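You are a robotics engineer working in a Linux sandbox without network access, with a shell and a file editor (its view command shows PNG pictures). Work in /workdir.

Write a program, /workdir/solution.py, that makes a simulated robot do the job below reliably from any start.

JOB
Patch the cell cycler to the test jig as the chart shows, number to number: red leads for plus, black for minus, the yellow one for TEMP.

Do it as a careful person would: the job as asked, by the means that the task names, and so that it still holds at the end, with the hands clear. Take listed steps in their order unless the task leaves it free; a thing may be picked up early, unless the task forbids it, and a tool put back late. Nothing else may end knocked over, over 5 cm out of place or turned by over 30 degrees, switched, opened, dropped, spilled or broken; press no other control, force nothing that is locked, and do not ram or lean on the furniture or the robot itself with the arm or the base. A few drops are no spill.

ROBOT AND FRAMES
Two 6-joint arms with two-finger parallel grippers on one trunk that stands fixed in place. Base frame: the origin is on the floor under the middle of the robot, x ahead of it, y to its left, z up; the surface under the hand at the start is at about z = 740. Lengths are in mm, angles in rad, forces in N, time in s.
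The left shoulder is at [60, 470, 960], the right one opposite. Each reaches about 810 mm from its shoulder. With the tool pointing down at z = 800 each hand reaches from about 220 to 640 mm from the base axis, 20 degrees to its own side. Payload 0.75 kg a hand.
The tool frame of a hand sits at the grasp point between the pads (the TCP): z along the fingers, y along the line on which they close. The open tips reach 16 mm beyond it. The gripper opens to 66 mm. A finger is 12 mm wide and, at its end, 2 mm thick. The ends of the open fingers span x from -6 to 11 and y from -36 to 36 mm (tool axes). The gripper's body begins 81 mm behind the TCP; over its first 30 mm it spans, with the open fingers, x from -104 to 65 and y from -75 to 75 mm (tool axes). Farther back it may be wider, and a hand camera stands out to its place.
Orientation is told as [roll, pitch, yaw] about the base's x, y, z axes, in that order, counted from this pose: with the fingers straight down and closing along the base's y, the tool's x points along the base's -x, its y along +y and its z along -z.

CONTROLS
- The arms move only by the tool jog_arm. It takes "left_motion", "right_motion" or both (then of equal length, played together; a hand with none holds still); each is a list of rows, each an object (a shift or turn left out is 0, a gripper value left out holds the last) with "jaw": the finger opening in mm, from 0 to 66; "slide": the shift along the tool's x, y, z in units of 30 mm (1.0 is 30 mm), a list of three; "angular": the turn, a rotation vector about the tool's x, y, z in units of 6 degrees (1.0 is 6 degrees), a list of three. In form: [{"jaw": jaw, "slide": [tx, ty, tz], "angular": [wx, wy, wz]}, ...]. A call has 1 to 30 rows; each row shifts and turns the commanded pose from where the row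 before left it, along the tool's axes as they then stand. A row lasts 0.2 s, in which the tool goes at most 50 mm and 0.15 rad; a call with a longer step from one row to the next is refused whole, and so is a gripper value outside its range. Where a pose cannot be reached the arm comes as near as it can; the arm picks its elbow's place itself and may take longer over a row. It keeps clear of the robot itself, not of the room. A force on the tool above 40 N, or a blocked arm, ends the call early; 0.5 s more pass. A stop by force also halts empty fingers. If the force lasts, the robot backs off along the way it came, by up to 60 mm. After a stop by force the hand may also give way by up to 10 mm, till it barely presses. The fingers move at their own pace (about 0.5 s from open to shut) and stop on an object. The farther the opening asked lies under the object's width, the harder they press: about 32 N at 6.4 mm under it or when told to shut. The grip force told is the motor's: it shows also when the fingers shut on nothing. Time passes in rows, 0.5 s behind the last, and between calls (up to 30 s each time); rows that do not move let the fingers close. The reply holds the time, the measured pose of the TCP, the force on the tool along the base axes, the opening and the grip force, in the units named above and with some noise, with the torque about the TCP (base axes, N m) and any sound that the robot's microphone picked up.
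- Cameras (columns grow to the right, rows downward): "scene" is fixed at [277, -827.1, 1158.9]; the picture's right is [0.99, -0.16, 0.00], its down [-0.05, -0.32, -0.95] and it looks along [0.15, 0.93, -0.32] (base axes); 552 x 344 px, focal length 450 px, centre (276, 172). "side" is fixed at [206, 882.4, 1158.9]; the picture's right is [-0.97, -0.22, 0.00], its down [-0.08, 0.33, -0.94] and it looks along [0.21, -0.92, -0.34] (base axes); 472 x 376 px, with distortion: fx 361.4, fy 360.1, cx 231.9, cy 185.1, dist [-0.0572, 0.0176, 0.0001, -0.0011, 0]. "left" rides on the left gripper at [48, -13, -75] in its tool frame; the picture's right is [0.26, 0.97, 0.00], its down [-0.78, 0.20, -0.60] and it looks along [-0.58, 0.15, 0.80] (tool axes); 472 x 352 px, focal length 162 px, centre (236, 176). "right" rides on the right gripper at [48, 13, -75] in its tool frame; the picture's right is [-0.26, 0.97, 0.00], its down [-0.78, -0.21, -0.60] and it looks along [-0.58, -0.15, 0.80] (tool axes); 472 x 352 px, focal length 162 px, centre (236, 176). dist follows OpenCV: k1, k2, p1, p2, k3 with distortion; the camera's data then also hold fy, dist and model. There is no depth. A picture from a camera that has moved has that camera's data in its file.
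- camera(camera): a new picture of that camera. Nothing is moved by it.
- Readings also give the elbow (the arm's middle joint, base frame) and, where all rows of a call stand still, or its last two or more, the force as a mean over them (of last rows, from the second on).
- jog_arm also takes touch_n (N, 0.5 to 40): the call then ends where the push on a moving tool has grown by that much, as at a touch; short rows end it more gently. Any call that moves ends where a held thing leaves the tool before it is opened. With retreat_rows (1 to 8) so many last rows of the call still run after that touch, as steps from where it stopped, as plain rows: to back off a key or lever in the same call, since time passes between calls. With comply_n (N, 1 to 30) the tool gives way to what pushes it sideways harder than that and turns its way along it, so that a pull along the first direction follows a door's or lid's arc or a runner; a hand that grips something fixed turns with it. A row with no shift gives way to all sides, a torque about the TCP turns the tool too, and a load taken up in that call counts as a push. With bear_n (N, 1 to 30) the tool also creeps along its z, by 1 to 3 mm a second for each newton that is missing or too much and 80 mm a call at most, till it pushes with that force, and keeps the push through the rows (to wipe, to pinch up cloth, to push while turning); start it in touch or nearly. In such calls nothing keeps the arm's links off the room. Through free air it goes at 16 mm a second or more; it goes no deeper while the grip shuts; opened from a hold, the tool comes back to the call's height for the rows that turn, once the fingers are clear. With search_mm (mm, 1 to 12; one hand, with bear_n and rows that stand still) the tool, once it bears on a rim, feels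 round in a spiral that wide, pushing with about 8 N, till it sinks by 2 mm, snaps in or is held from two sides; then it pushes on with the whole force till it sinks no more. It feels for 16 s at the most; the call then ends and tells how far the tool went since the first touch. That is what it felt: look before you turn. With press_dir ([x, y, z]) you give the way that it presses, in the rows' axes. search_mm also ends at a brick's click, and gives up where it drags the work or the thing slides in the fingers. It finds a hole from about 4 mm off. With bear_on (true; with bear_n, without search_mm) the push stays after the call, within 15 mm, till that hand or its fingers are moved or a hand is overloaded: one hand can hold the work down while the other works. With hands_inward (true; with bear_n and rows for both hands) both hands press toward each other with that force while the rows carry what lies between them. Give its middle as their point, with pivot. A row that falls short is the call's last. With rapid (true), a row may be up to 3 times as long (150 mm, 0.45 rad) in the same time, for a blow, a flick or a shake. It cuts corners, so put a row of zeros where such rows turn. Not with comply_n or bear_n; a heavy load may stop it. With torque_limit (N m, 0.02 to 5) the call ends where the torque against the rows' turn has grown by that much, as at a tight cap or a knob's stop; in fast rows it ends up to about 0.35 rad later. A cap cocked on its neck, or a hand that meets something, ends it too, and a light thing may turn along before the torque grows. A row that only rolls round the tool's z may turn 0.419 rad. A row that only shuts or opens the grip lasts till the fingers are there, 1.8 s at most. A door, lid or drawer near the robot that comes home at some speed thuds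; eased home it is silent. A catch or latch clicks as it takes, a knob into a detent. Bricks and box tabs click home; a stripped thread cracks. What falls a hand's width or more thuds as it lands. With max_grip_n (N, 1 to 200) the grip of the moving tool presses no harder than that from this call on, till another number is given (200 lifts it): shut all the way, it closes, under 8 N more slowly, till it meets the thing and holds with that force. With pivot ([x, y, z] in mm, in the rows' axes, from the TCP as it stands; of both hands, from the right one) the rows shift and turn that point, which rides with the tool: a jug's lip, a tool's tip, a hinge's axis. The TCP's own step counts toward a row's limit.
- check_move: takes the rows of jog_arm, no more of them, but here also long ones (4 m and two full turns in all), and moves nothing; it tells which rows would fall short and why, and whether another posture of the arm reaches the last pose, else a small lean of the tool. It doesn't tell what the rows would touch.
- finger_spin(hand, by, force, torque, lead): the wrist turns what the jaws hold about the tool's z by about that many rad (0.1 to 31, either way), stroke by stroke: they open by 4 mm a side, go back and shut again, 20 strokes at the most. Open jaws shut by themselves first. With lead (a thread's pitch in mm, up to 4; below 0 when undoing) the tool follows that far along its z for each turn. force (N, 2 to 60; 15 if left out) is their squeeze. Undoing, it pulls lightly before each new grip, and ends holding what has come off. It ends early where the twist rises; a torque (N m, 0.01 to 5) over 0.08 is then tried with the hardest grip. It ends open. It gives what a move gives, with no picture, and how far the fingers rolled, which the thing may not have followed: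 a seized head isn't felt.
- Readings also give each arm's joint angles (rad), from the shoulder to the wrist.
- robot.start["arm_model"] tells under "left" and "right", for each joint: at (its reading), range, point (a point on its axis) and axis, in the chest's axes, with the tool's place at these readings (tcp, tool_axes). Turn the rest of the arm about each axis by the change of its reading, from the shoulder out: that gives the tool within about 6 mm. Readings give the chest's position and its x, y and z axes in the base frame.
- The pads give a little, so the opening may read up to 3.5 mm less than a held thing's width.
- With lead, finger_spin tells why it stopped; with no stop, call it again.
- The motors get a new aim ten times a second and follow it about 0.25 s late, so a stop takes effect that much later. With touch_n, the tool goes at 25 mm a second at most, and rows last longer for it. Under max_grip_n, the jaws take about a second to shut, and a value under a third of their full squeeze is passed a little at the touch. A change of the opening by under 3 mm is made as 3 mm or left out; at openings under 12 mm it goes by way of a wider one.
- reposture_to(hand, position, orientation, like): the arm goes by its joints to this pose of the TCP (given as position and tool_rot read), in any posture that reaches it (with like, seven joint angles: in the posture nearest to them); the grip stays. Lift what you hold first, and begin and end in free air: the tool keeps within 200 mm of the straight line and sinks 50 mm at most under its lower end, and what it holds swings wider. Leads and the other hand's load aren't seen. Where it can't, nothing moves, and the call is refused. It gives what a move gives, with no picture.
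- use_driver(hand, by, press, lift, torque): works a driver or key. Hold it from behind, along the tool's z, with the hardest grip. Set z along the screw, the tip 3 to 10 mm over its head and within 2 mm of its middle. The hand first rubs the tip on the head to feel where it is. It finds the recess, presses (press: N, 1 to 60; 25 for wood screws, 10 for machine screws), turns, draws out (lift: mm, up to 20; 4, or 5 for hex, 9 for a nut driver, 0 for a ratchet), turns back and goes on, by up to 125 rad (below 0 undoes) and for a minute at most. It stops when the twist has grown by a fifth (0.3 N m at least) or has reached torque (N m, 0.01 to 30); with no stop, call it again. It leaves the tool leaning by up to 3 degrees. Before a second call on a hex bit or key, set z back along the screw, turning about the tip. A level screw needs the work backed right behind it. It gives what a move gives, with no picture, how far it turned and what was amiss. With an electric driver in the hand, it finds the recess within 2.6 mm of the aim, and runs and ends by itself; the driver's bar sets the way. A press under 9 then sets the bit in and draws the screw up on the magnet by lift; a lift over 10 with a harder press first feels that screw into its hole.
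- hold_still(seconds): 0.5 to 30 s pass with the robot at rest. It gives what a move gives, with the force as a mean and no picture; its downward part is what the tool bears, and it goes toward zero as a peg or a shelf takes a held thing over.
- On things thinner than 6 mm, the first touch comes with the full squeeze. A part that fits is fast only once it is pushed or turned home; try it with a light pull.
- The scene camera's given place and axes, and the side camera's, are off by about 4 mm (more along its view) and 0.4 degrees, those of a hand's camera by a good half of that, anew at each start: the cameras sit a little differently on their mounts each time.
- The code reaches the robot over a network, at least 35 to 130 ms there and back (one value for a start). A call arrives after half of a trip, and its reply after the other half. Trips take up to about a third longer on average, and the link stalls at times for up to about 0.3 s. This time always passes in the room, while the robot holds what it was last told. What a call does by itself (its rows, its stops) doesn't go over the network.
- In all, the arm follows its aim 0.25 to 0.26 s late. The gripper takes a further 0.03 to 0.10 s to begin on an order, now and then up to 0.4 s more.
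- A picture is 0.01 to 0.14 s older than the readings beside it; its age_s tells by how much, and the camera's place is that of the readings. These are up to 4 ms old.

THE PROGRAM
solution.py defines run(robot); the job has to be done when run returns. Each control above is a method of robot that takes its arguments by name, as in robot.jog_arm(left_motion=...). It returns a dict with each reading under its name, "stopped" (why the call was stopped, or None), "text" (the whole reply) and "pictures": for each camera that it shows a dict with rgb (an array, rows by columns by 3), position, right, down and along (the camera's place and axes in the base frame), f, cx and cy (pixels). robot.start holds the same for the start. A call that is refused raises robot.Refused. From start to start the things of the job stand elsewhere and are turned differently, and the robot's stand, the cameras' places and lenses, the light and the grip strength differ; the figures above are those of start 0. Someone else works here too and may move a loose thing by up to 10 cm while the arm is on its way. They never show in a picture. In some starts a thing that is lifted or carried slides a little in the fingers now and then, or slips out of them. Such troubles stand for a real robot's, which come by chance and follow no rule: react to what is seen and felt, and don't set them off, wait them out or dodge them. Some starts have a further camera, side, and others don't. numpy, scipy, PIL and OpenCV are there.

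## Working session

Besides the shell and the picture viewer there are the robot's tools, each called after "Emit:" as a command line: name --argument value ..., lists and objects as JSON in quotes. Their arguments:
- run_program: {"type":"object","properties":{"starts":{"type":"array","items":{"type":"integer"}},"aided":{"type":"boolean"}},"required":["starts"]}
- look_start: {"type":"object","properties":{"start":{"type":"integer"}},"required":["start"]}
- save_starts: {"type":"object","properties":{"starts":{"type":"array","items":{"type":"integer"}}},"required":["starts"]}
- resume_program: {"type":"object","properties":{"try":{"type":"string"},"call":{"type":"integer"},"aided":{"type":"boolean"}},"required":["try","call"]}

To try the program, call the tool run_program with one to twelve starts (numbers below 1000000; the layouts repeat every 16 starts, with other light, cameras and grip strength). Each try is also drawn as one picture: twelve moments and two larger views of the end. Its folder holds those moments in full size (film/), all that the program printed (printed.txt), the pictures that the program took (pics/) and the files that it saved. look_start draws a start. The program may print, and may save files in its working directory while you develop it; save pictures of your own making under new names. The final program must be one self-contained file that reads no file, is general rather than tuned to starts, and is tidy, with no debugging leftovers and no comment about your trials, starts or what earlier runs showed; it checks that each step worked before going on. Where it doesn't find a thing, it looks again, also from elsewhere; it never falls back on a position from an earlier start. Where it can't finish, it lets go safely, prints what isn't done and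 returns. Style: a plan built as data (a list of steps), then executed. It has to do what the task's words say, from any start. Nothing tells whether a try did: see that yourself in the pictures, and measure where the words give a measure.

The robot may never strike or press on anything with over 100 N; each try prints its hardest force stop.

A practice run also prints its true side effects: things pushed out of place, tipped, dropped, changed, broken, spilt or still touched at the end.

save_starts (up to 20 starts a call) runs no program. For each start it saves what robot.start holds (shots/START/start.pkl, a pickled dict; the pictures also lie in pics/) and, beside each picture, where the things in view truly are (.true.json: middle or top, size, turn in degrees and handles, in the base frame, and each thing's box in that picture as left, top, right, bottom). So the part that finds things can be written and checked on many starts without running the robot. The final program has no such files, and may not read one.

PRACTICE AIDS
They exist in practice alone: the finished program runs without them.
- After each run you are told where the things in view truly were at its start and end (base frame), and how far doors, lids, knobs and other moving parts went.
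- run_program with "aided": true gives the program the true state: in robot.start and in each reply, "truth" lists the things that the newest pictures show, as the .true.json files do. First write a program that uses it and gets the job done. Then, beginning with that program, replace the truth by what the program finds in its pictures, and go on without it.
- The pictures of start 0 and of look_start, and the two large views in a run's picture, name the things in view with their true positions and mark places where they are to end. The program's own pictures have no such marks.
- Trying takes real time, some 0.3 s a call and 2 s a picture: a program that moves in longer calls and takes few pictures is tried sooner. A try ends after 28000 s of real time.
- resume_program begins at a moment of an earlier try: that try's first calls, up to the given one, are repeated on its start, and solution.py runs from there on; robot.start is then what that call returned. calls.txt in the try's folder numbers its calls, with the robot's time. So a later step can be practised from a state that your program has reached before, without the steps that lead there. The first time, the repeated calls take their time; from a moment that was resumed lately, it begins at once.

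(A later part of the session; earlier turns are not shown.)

View /workdir/v/e0.png

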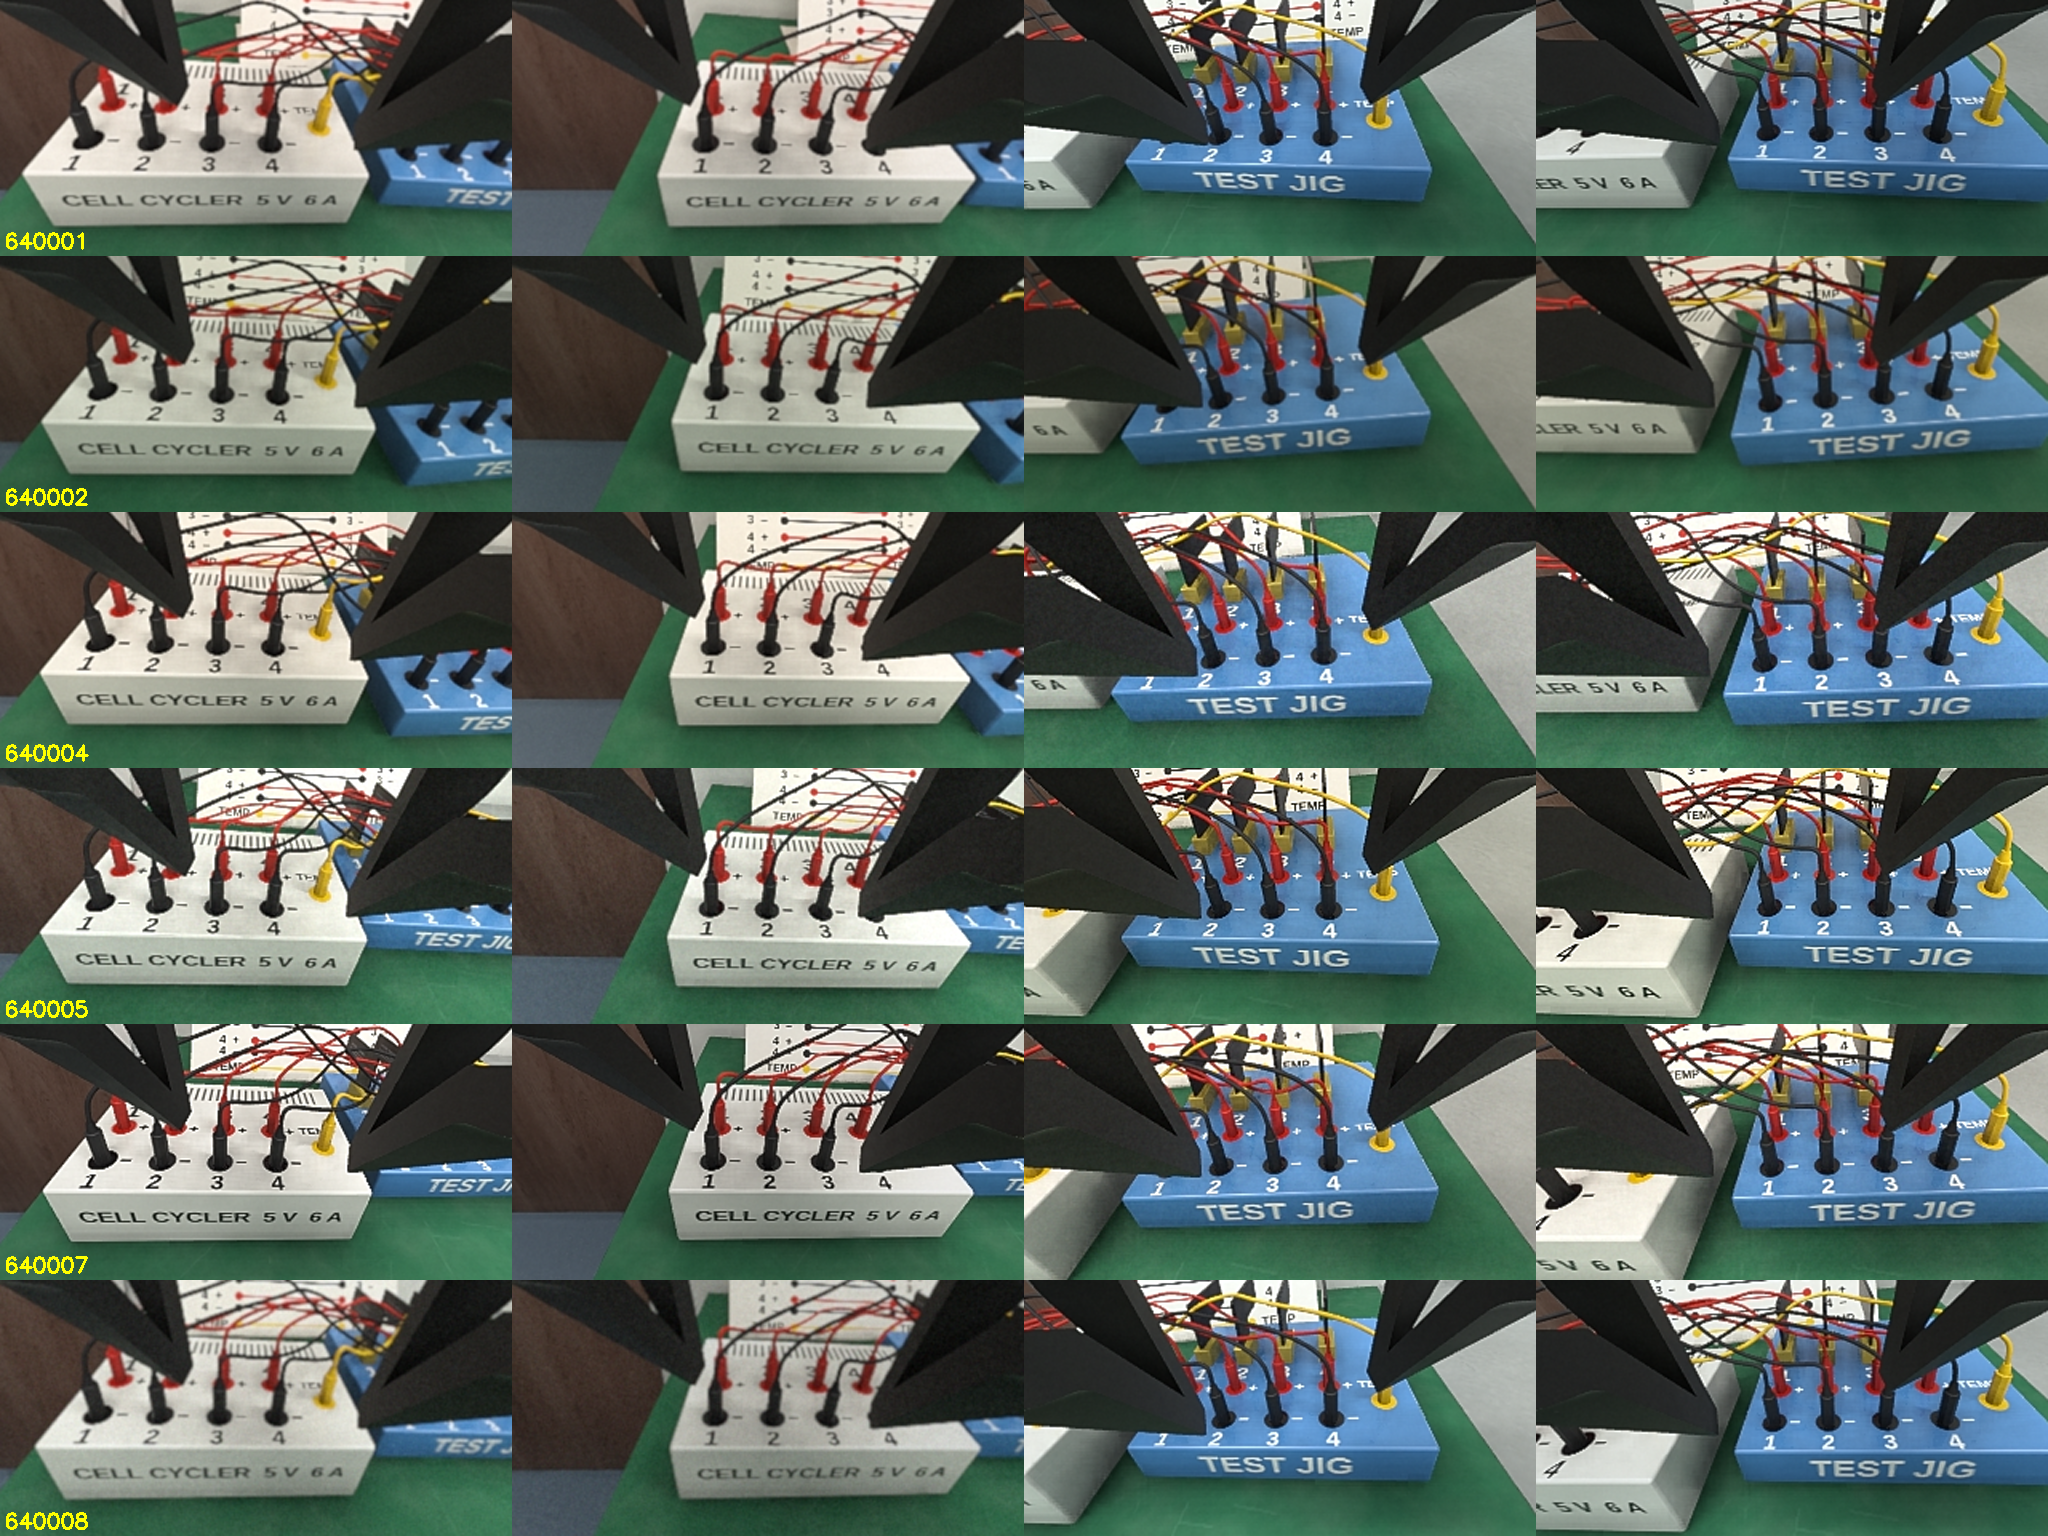

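View /workdir/v/e1.png

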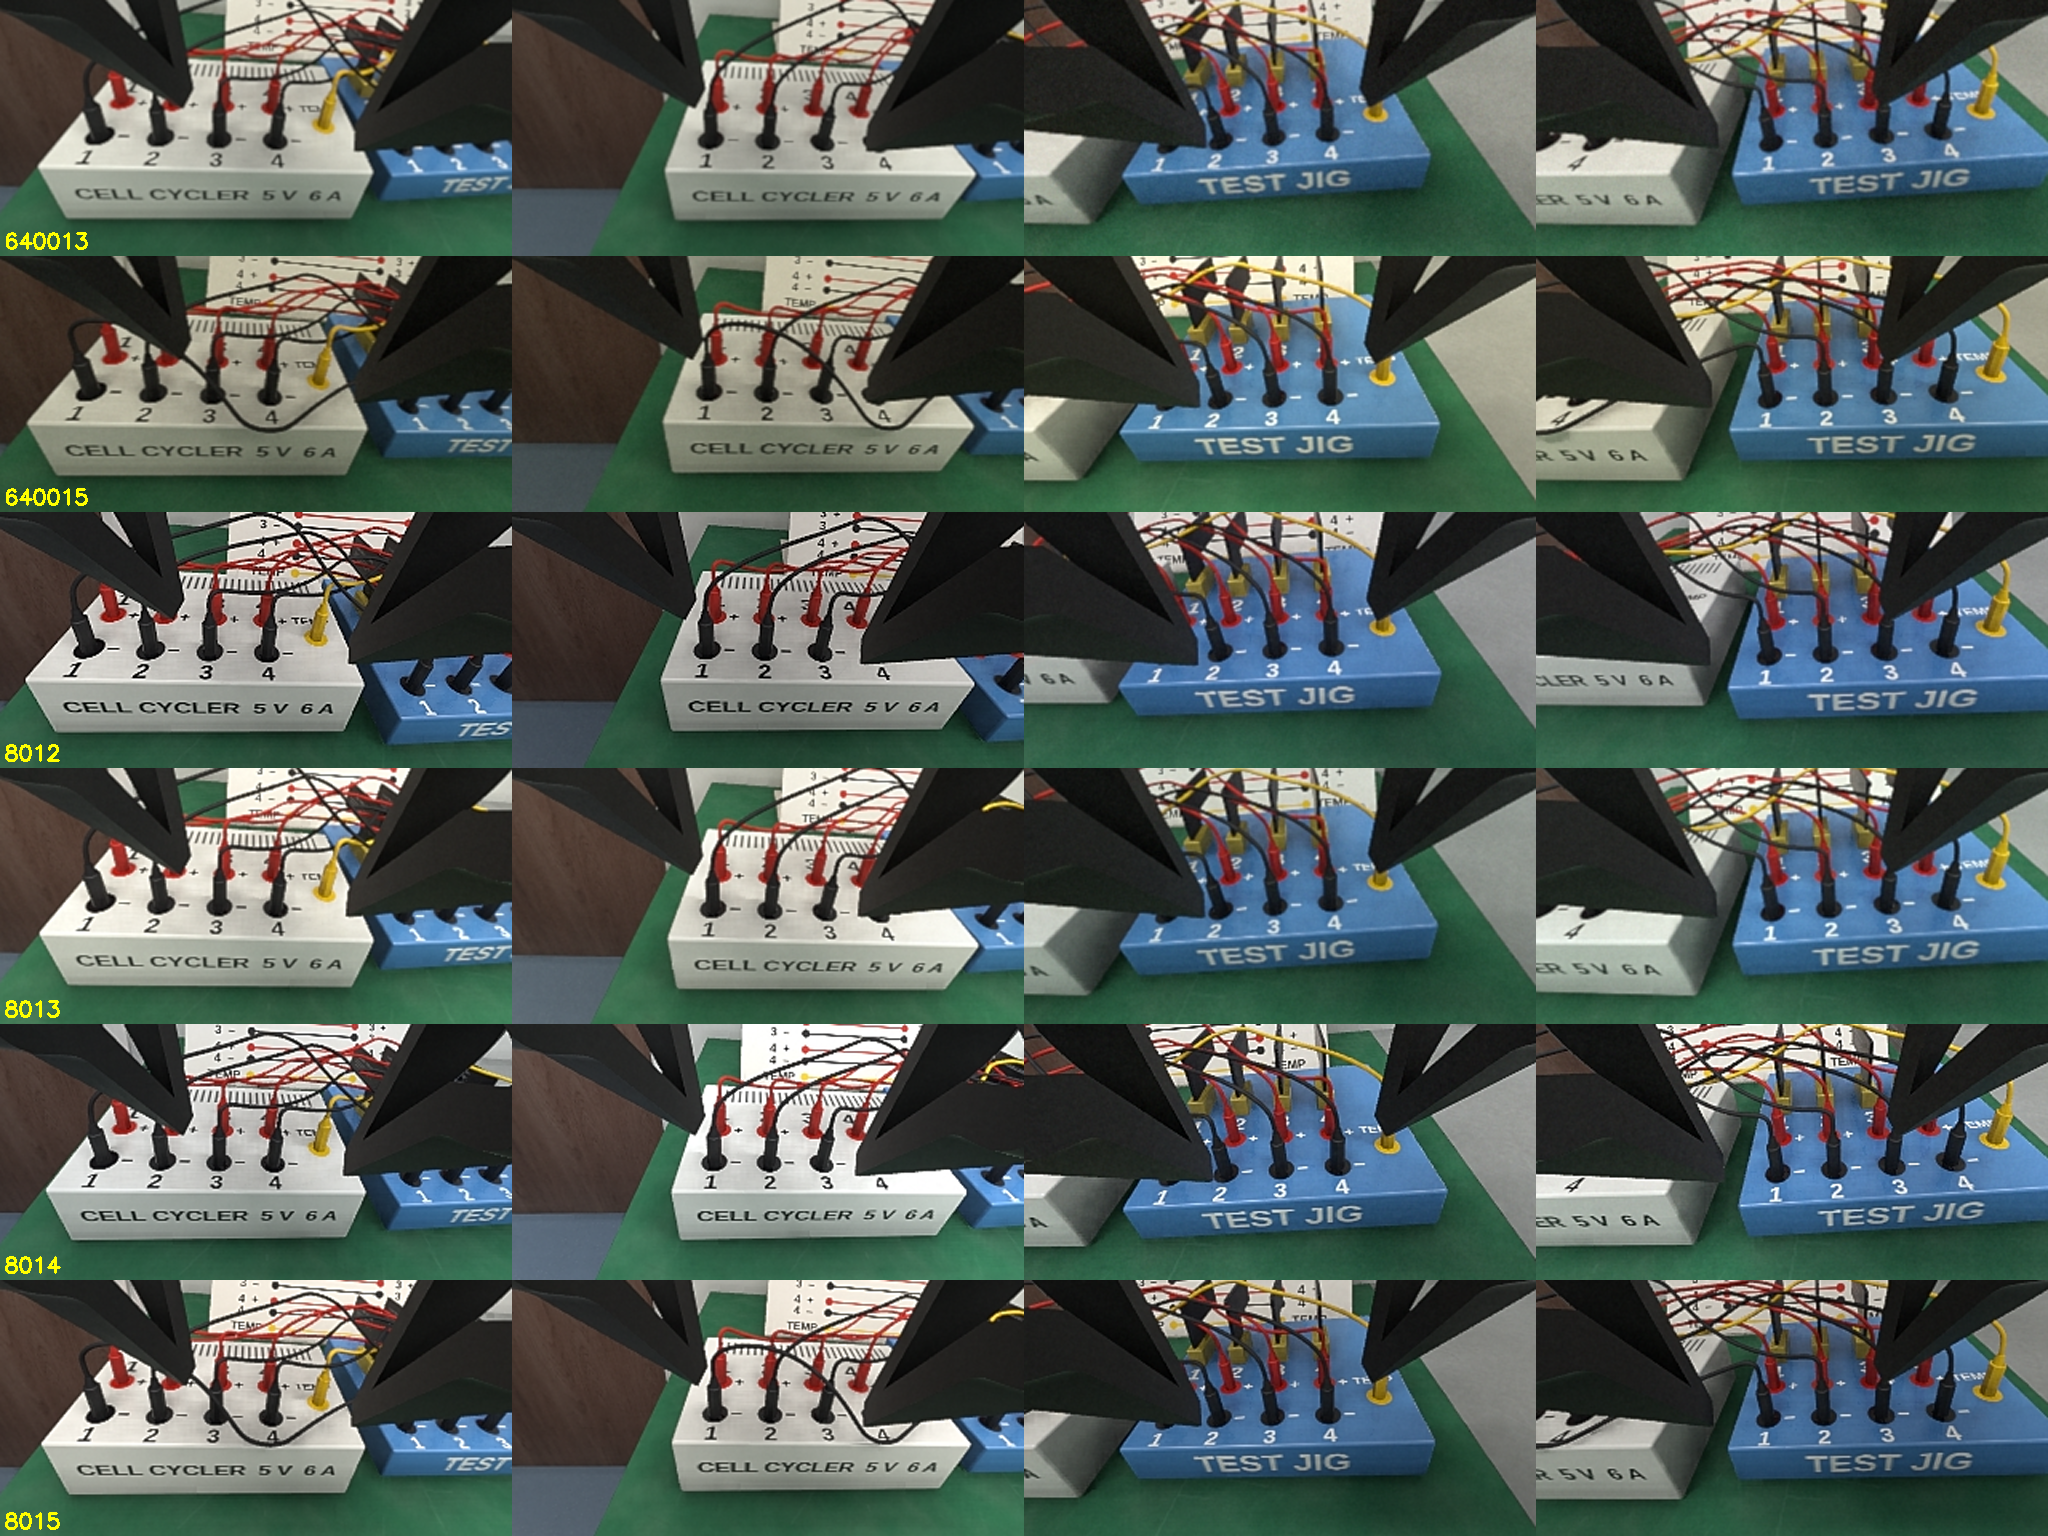

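```bash
cd /workdir && python - <<'E'
import glob,cv2,numpy as np
fs=sorted(glob.glob('runs/047_start640013/pics/*.png'))[-28:-4]
ims=[]
for f in fs:
    im=cv2.resize(cv2.imread(f),None,fx=.7,fy=.7)
    cv2.putText(im,f.split('/')[-1],(4,18),0,.55,(0,255,255),2); ims.append(im)
cv2.imwrite('v/slip.png',np.vstack([np.hstack(ims[k:k+6]) for k in range(0,24,6)]))
E
md5sum solution.py runs/047_start640013/solution.py runs/046_start8000/solution.py
```

```text
07d85c56afbdab1c2f1aabef4771aa23  solution.py
07d85c56afbdab1c2f1aabef4771aa23  runs/047_start640013/solution.py
07d85c56afbdab1c2f1aabef4771aa23  runs/046_start8000/solution.py
```

View /workdir/v/slip.png

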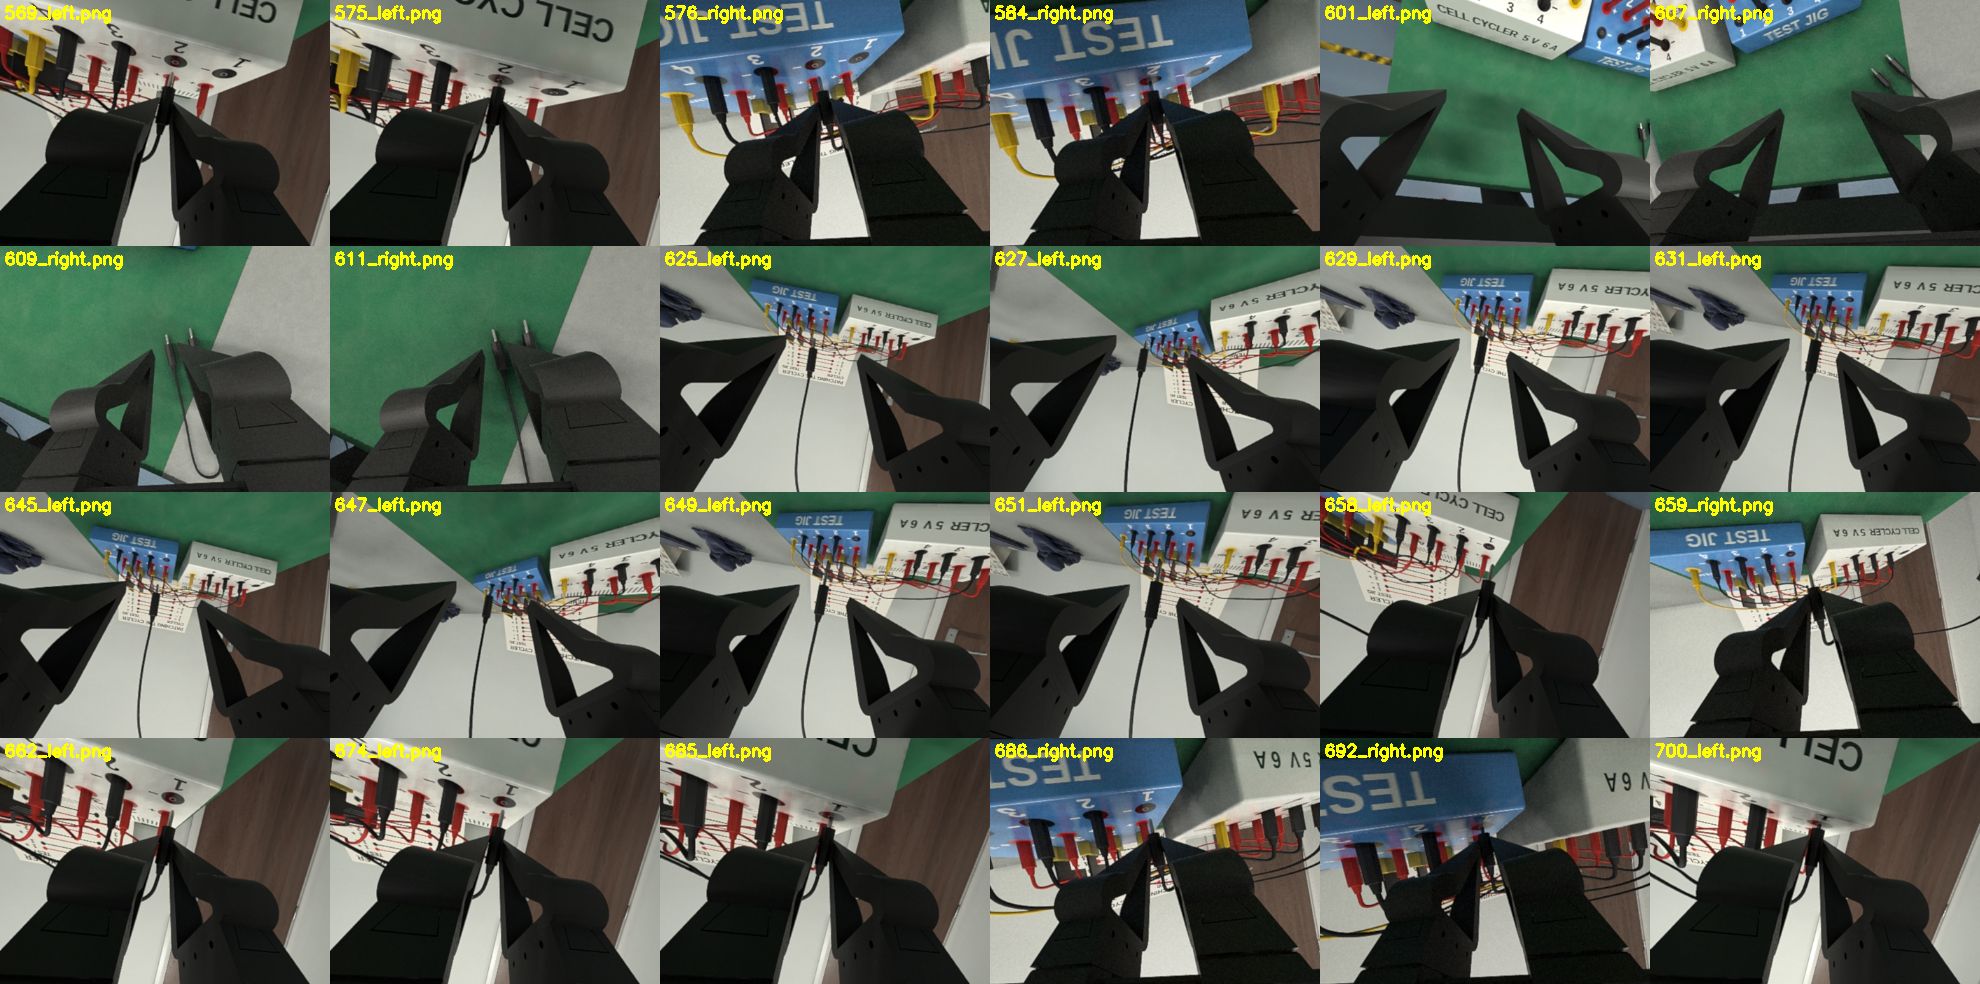

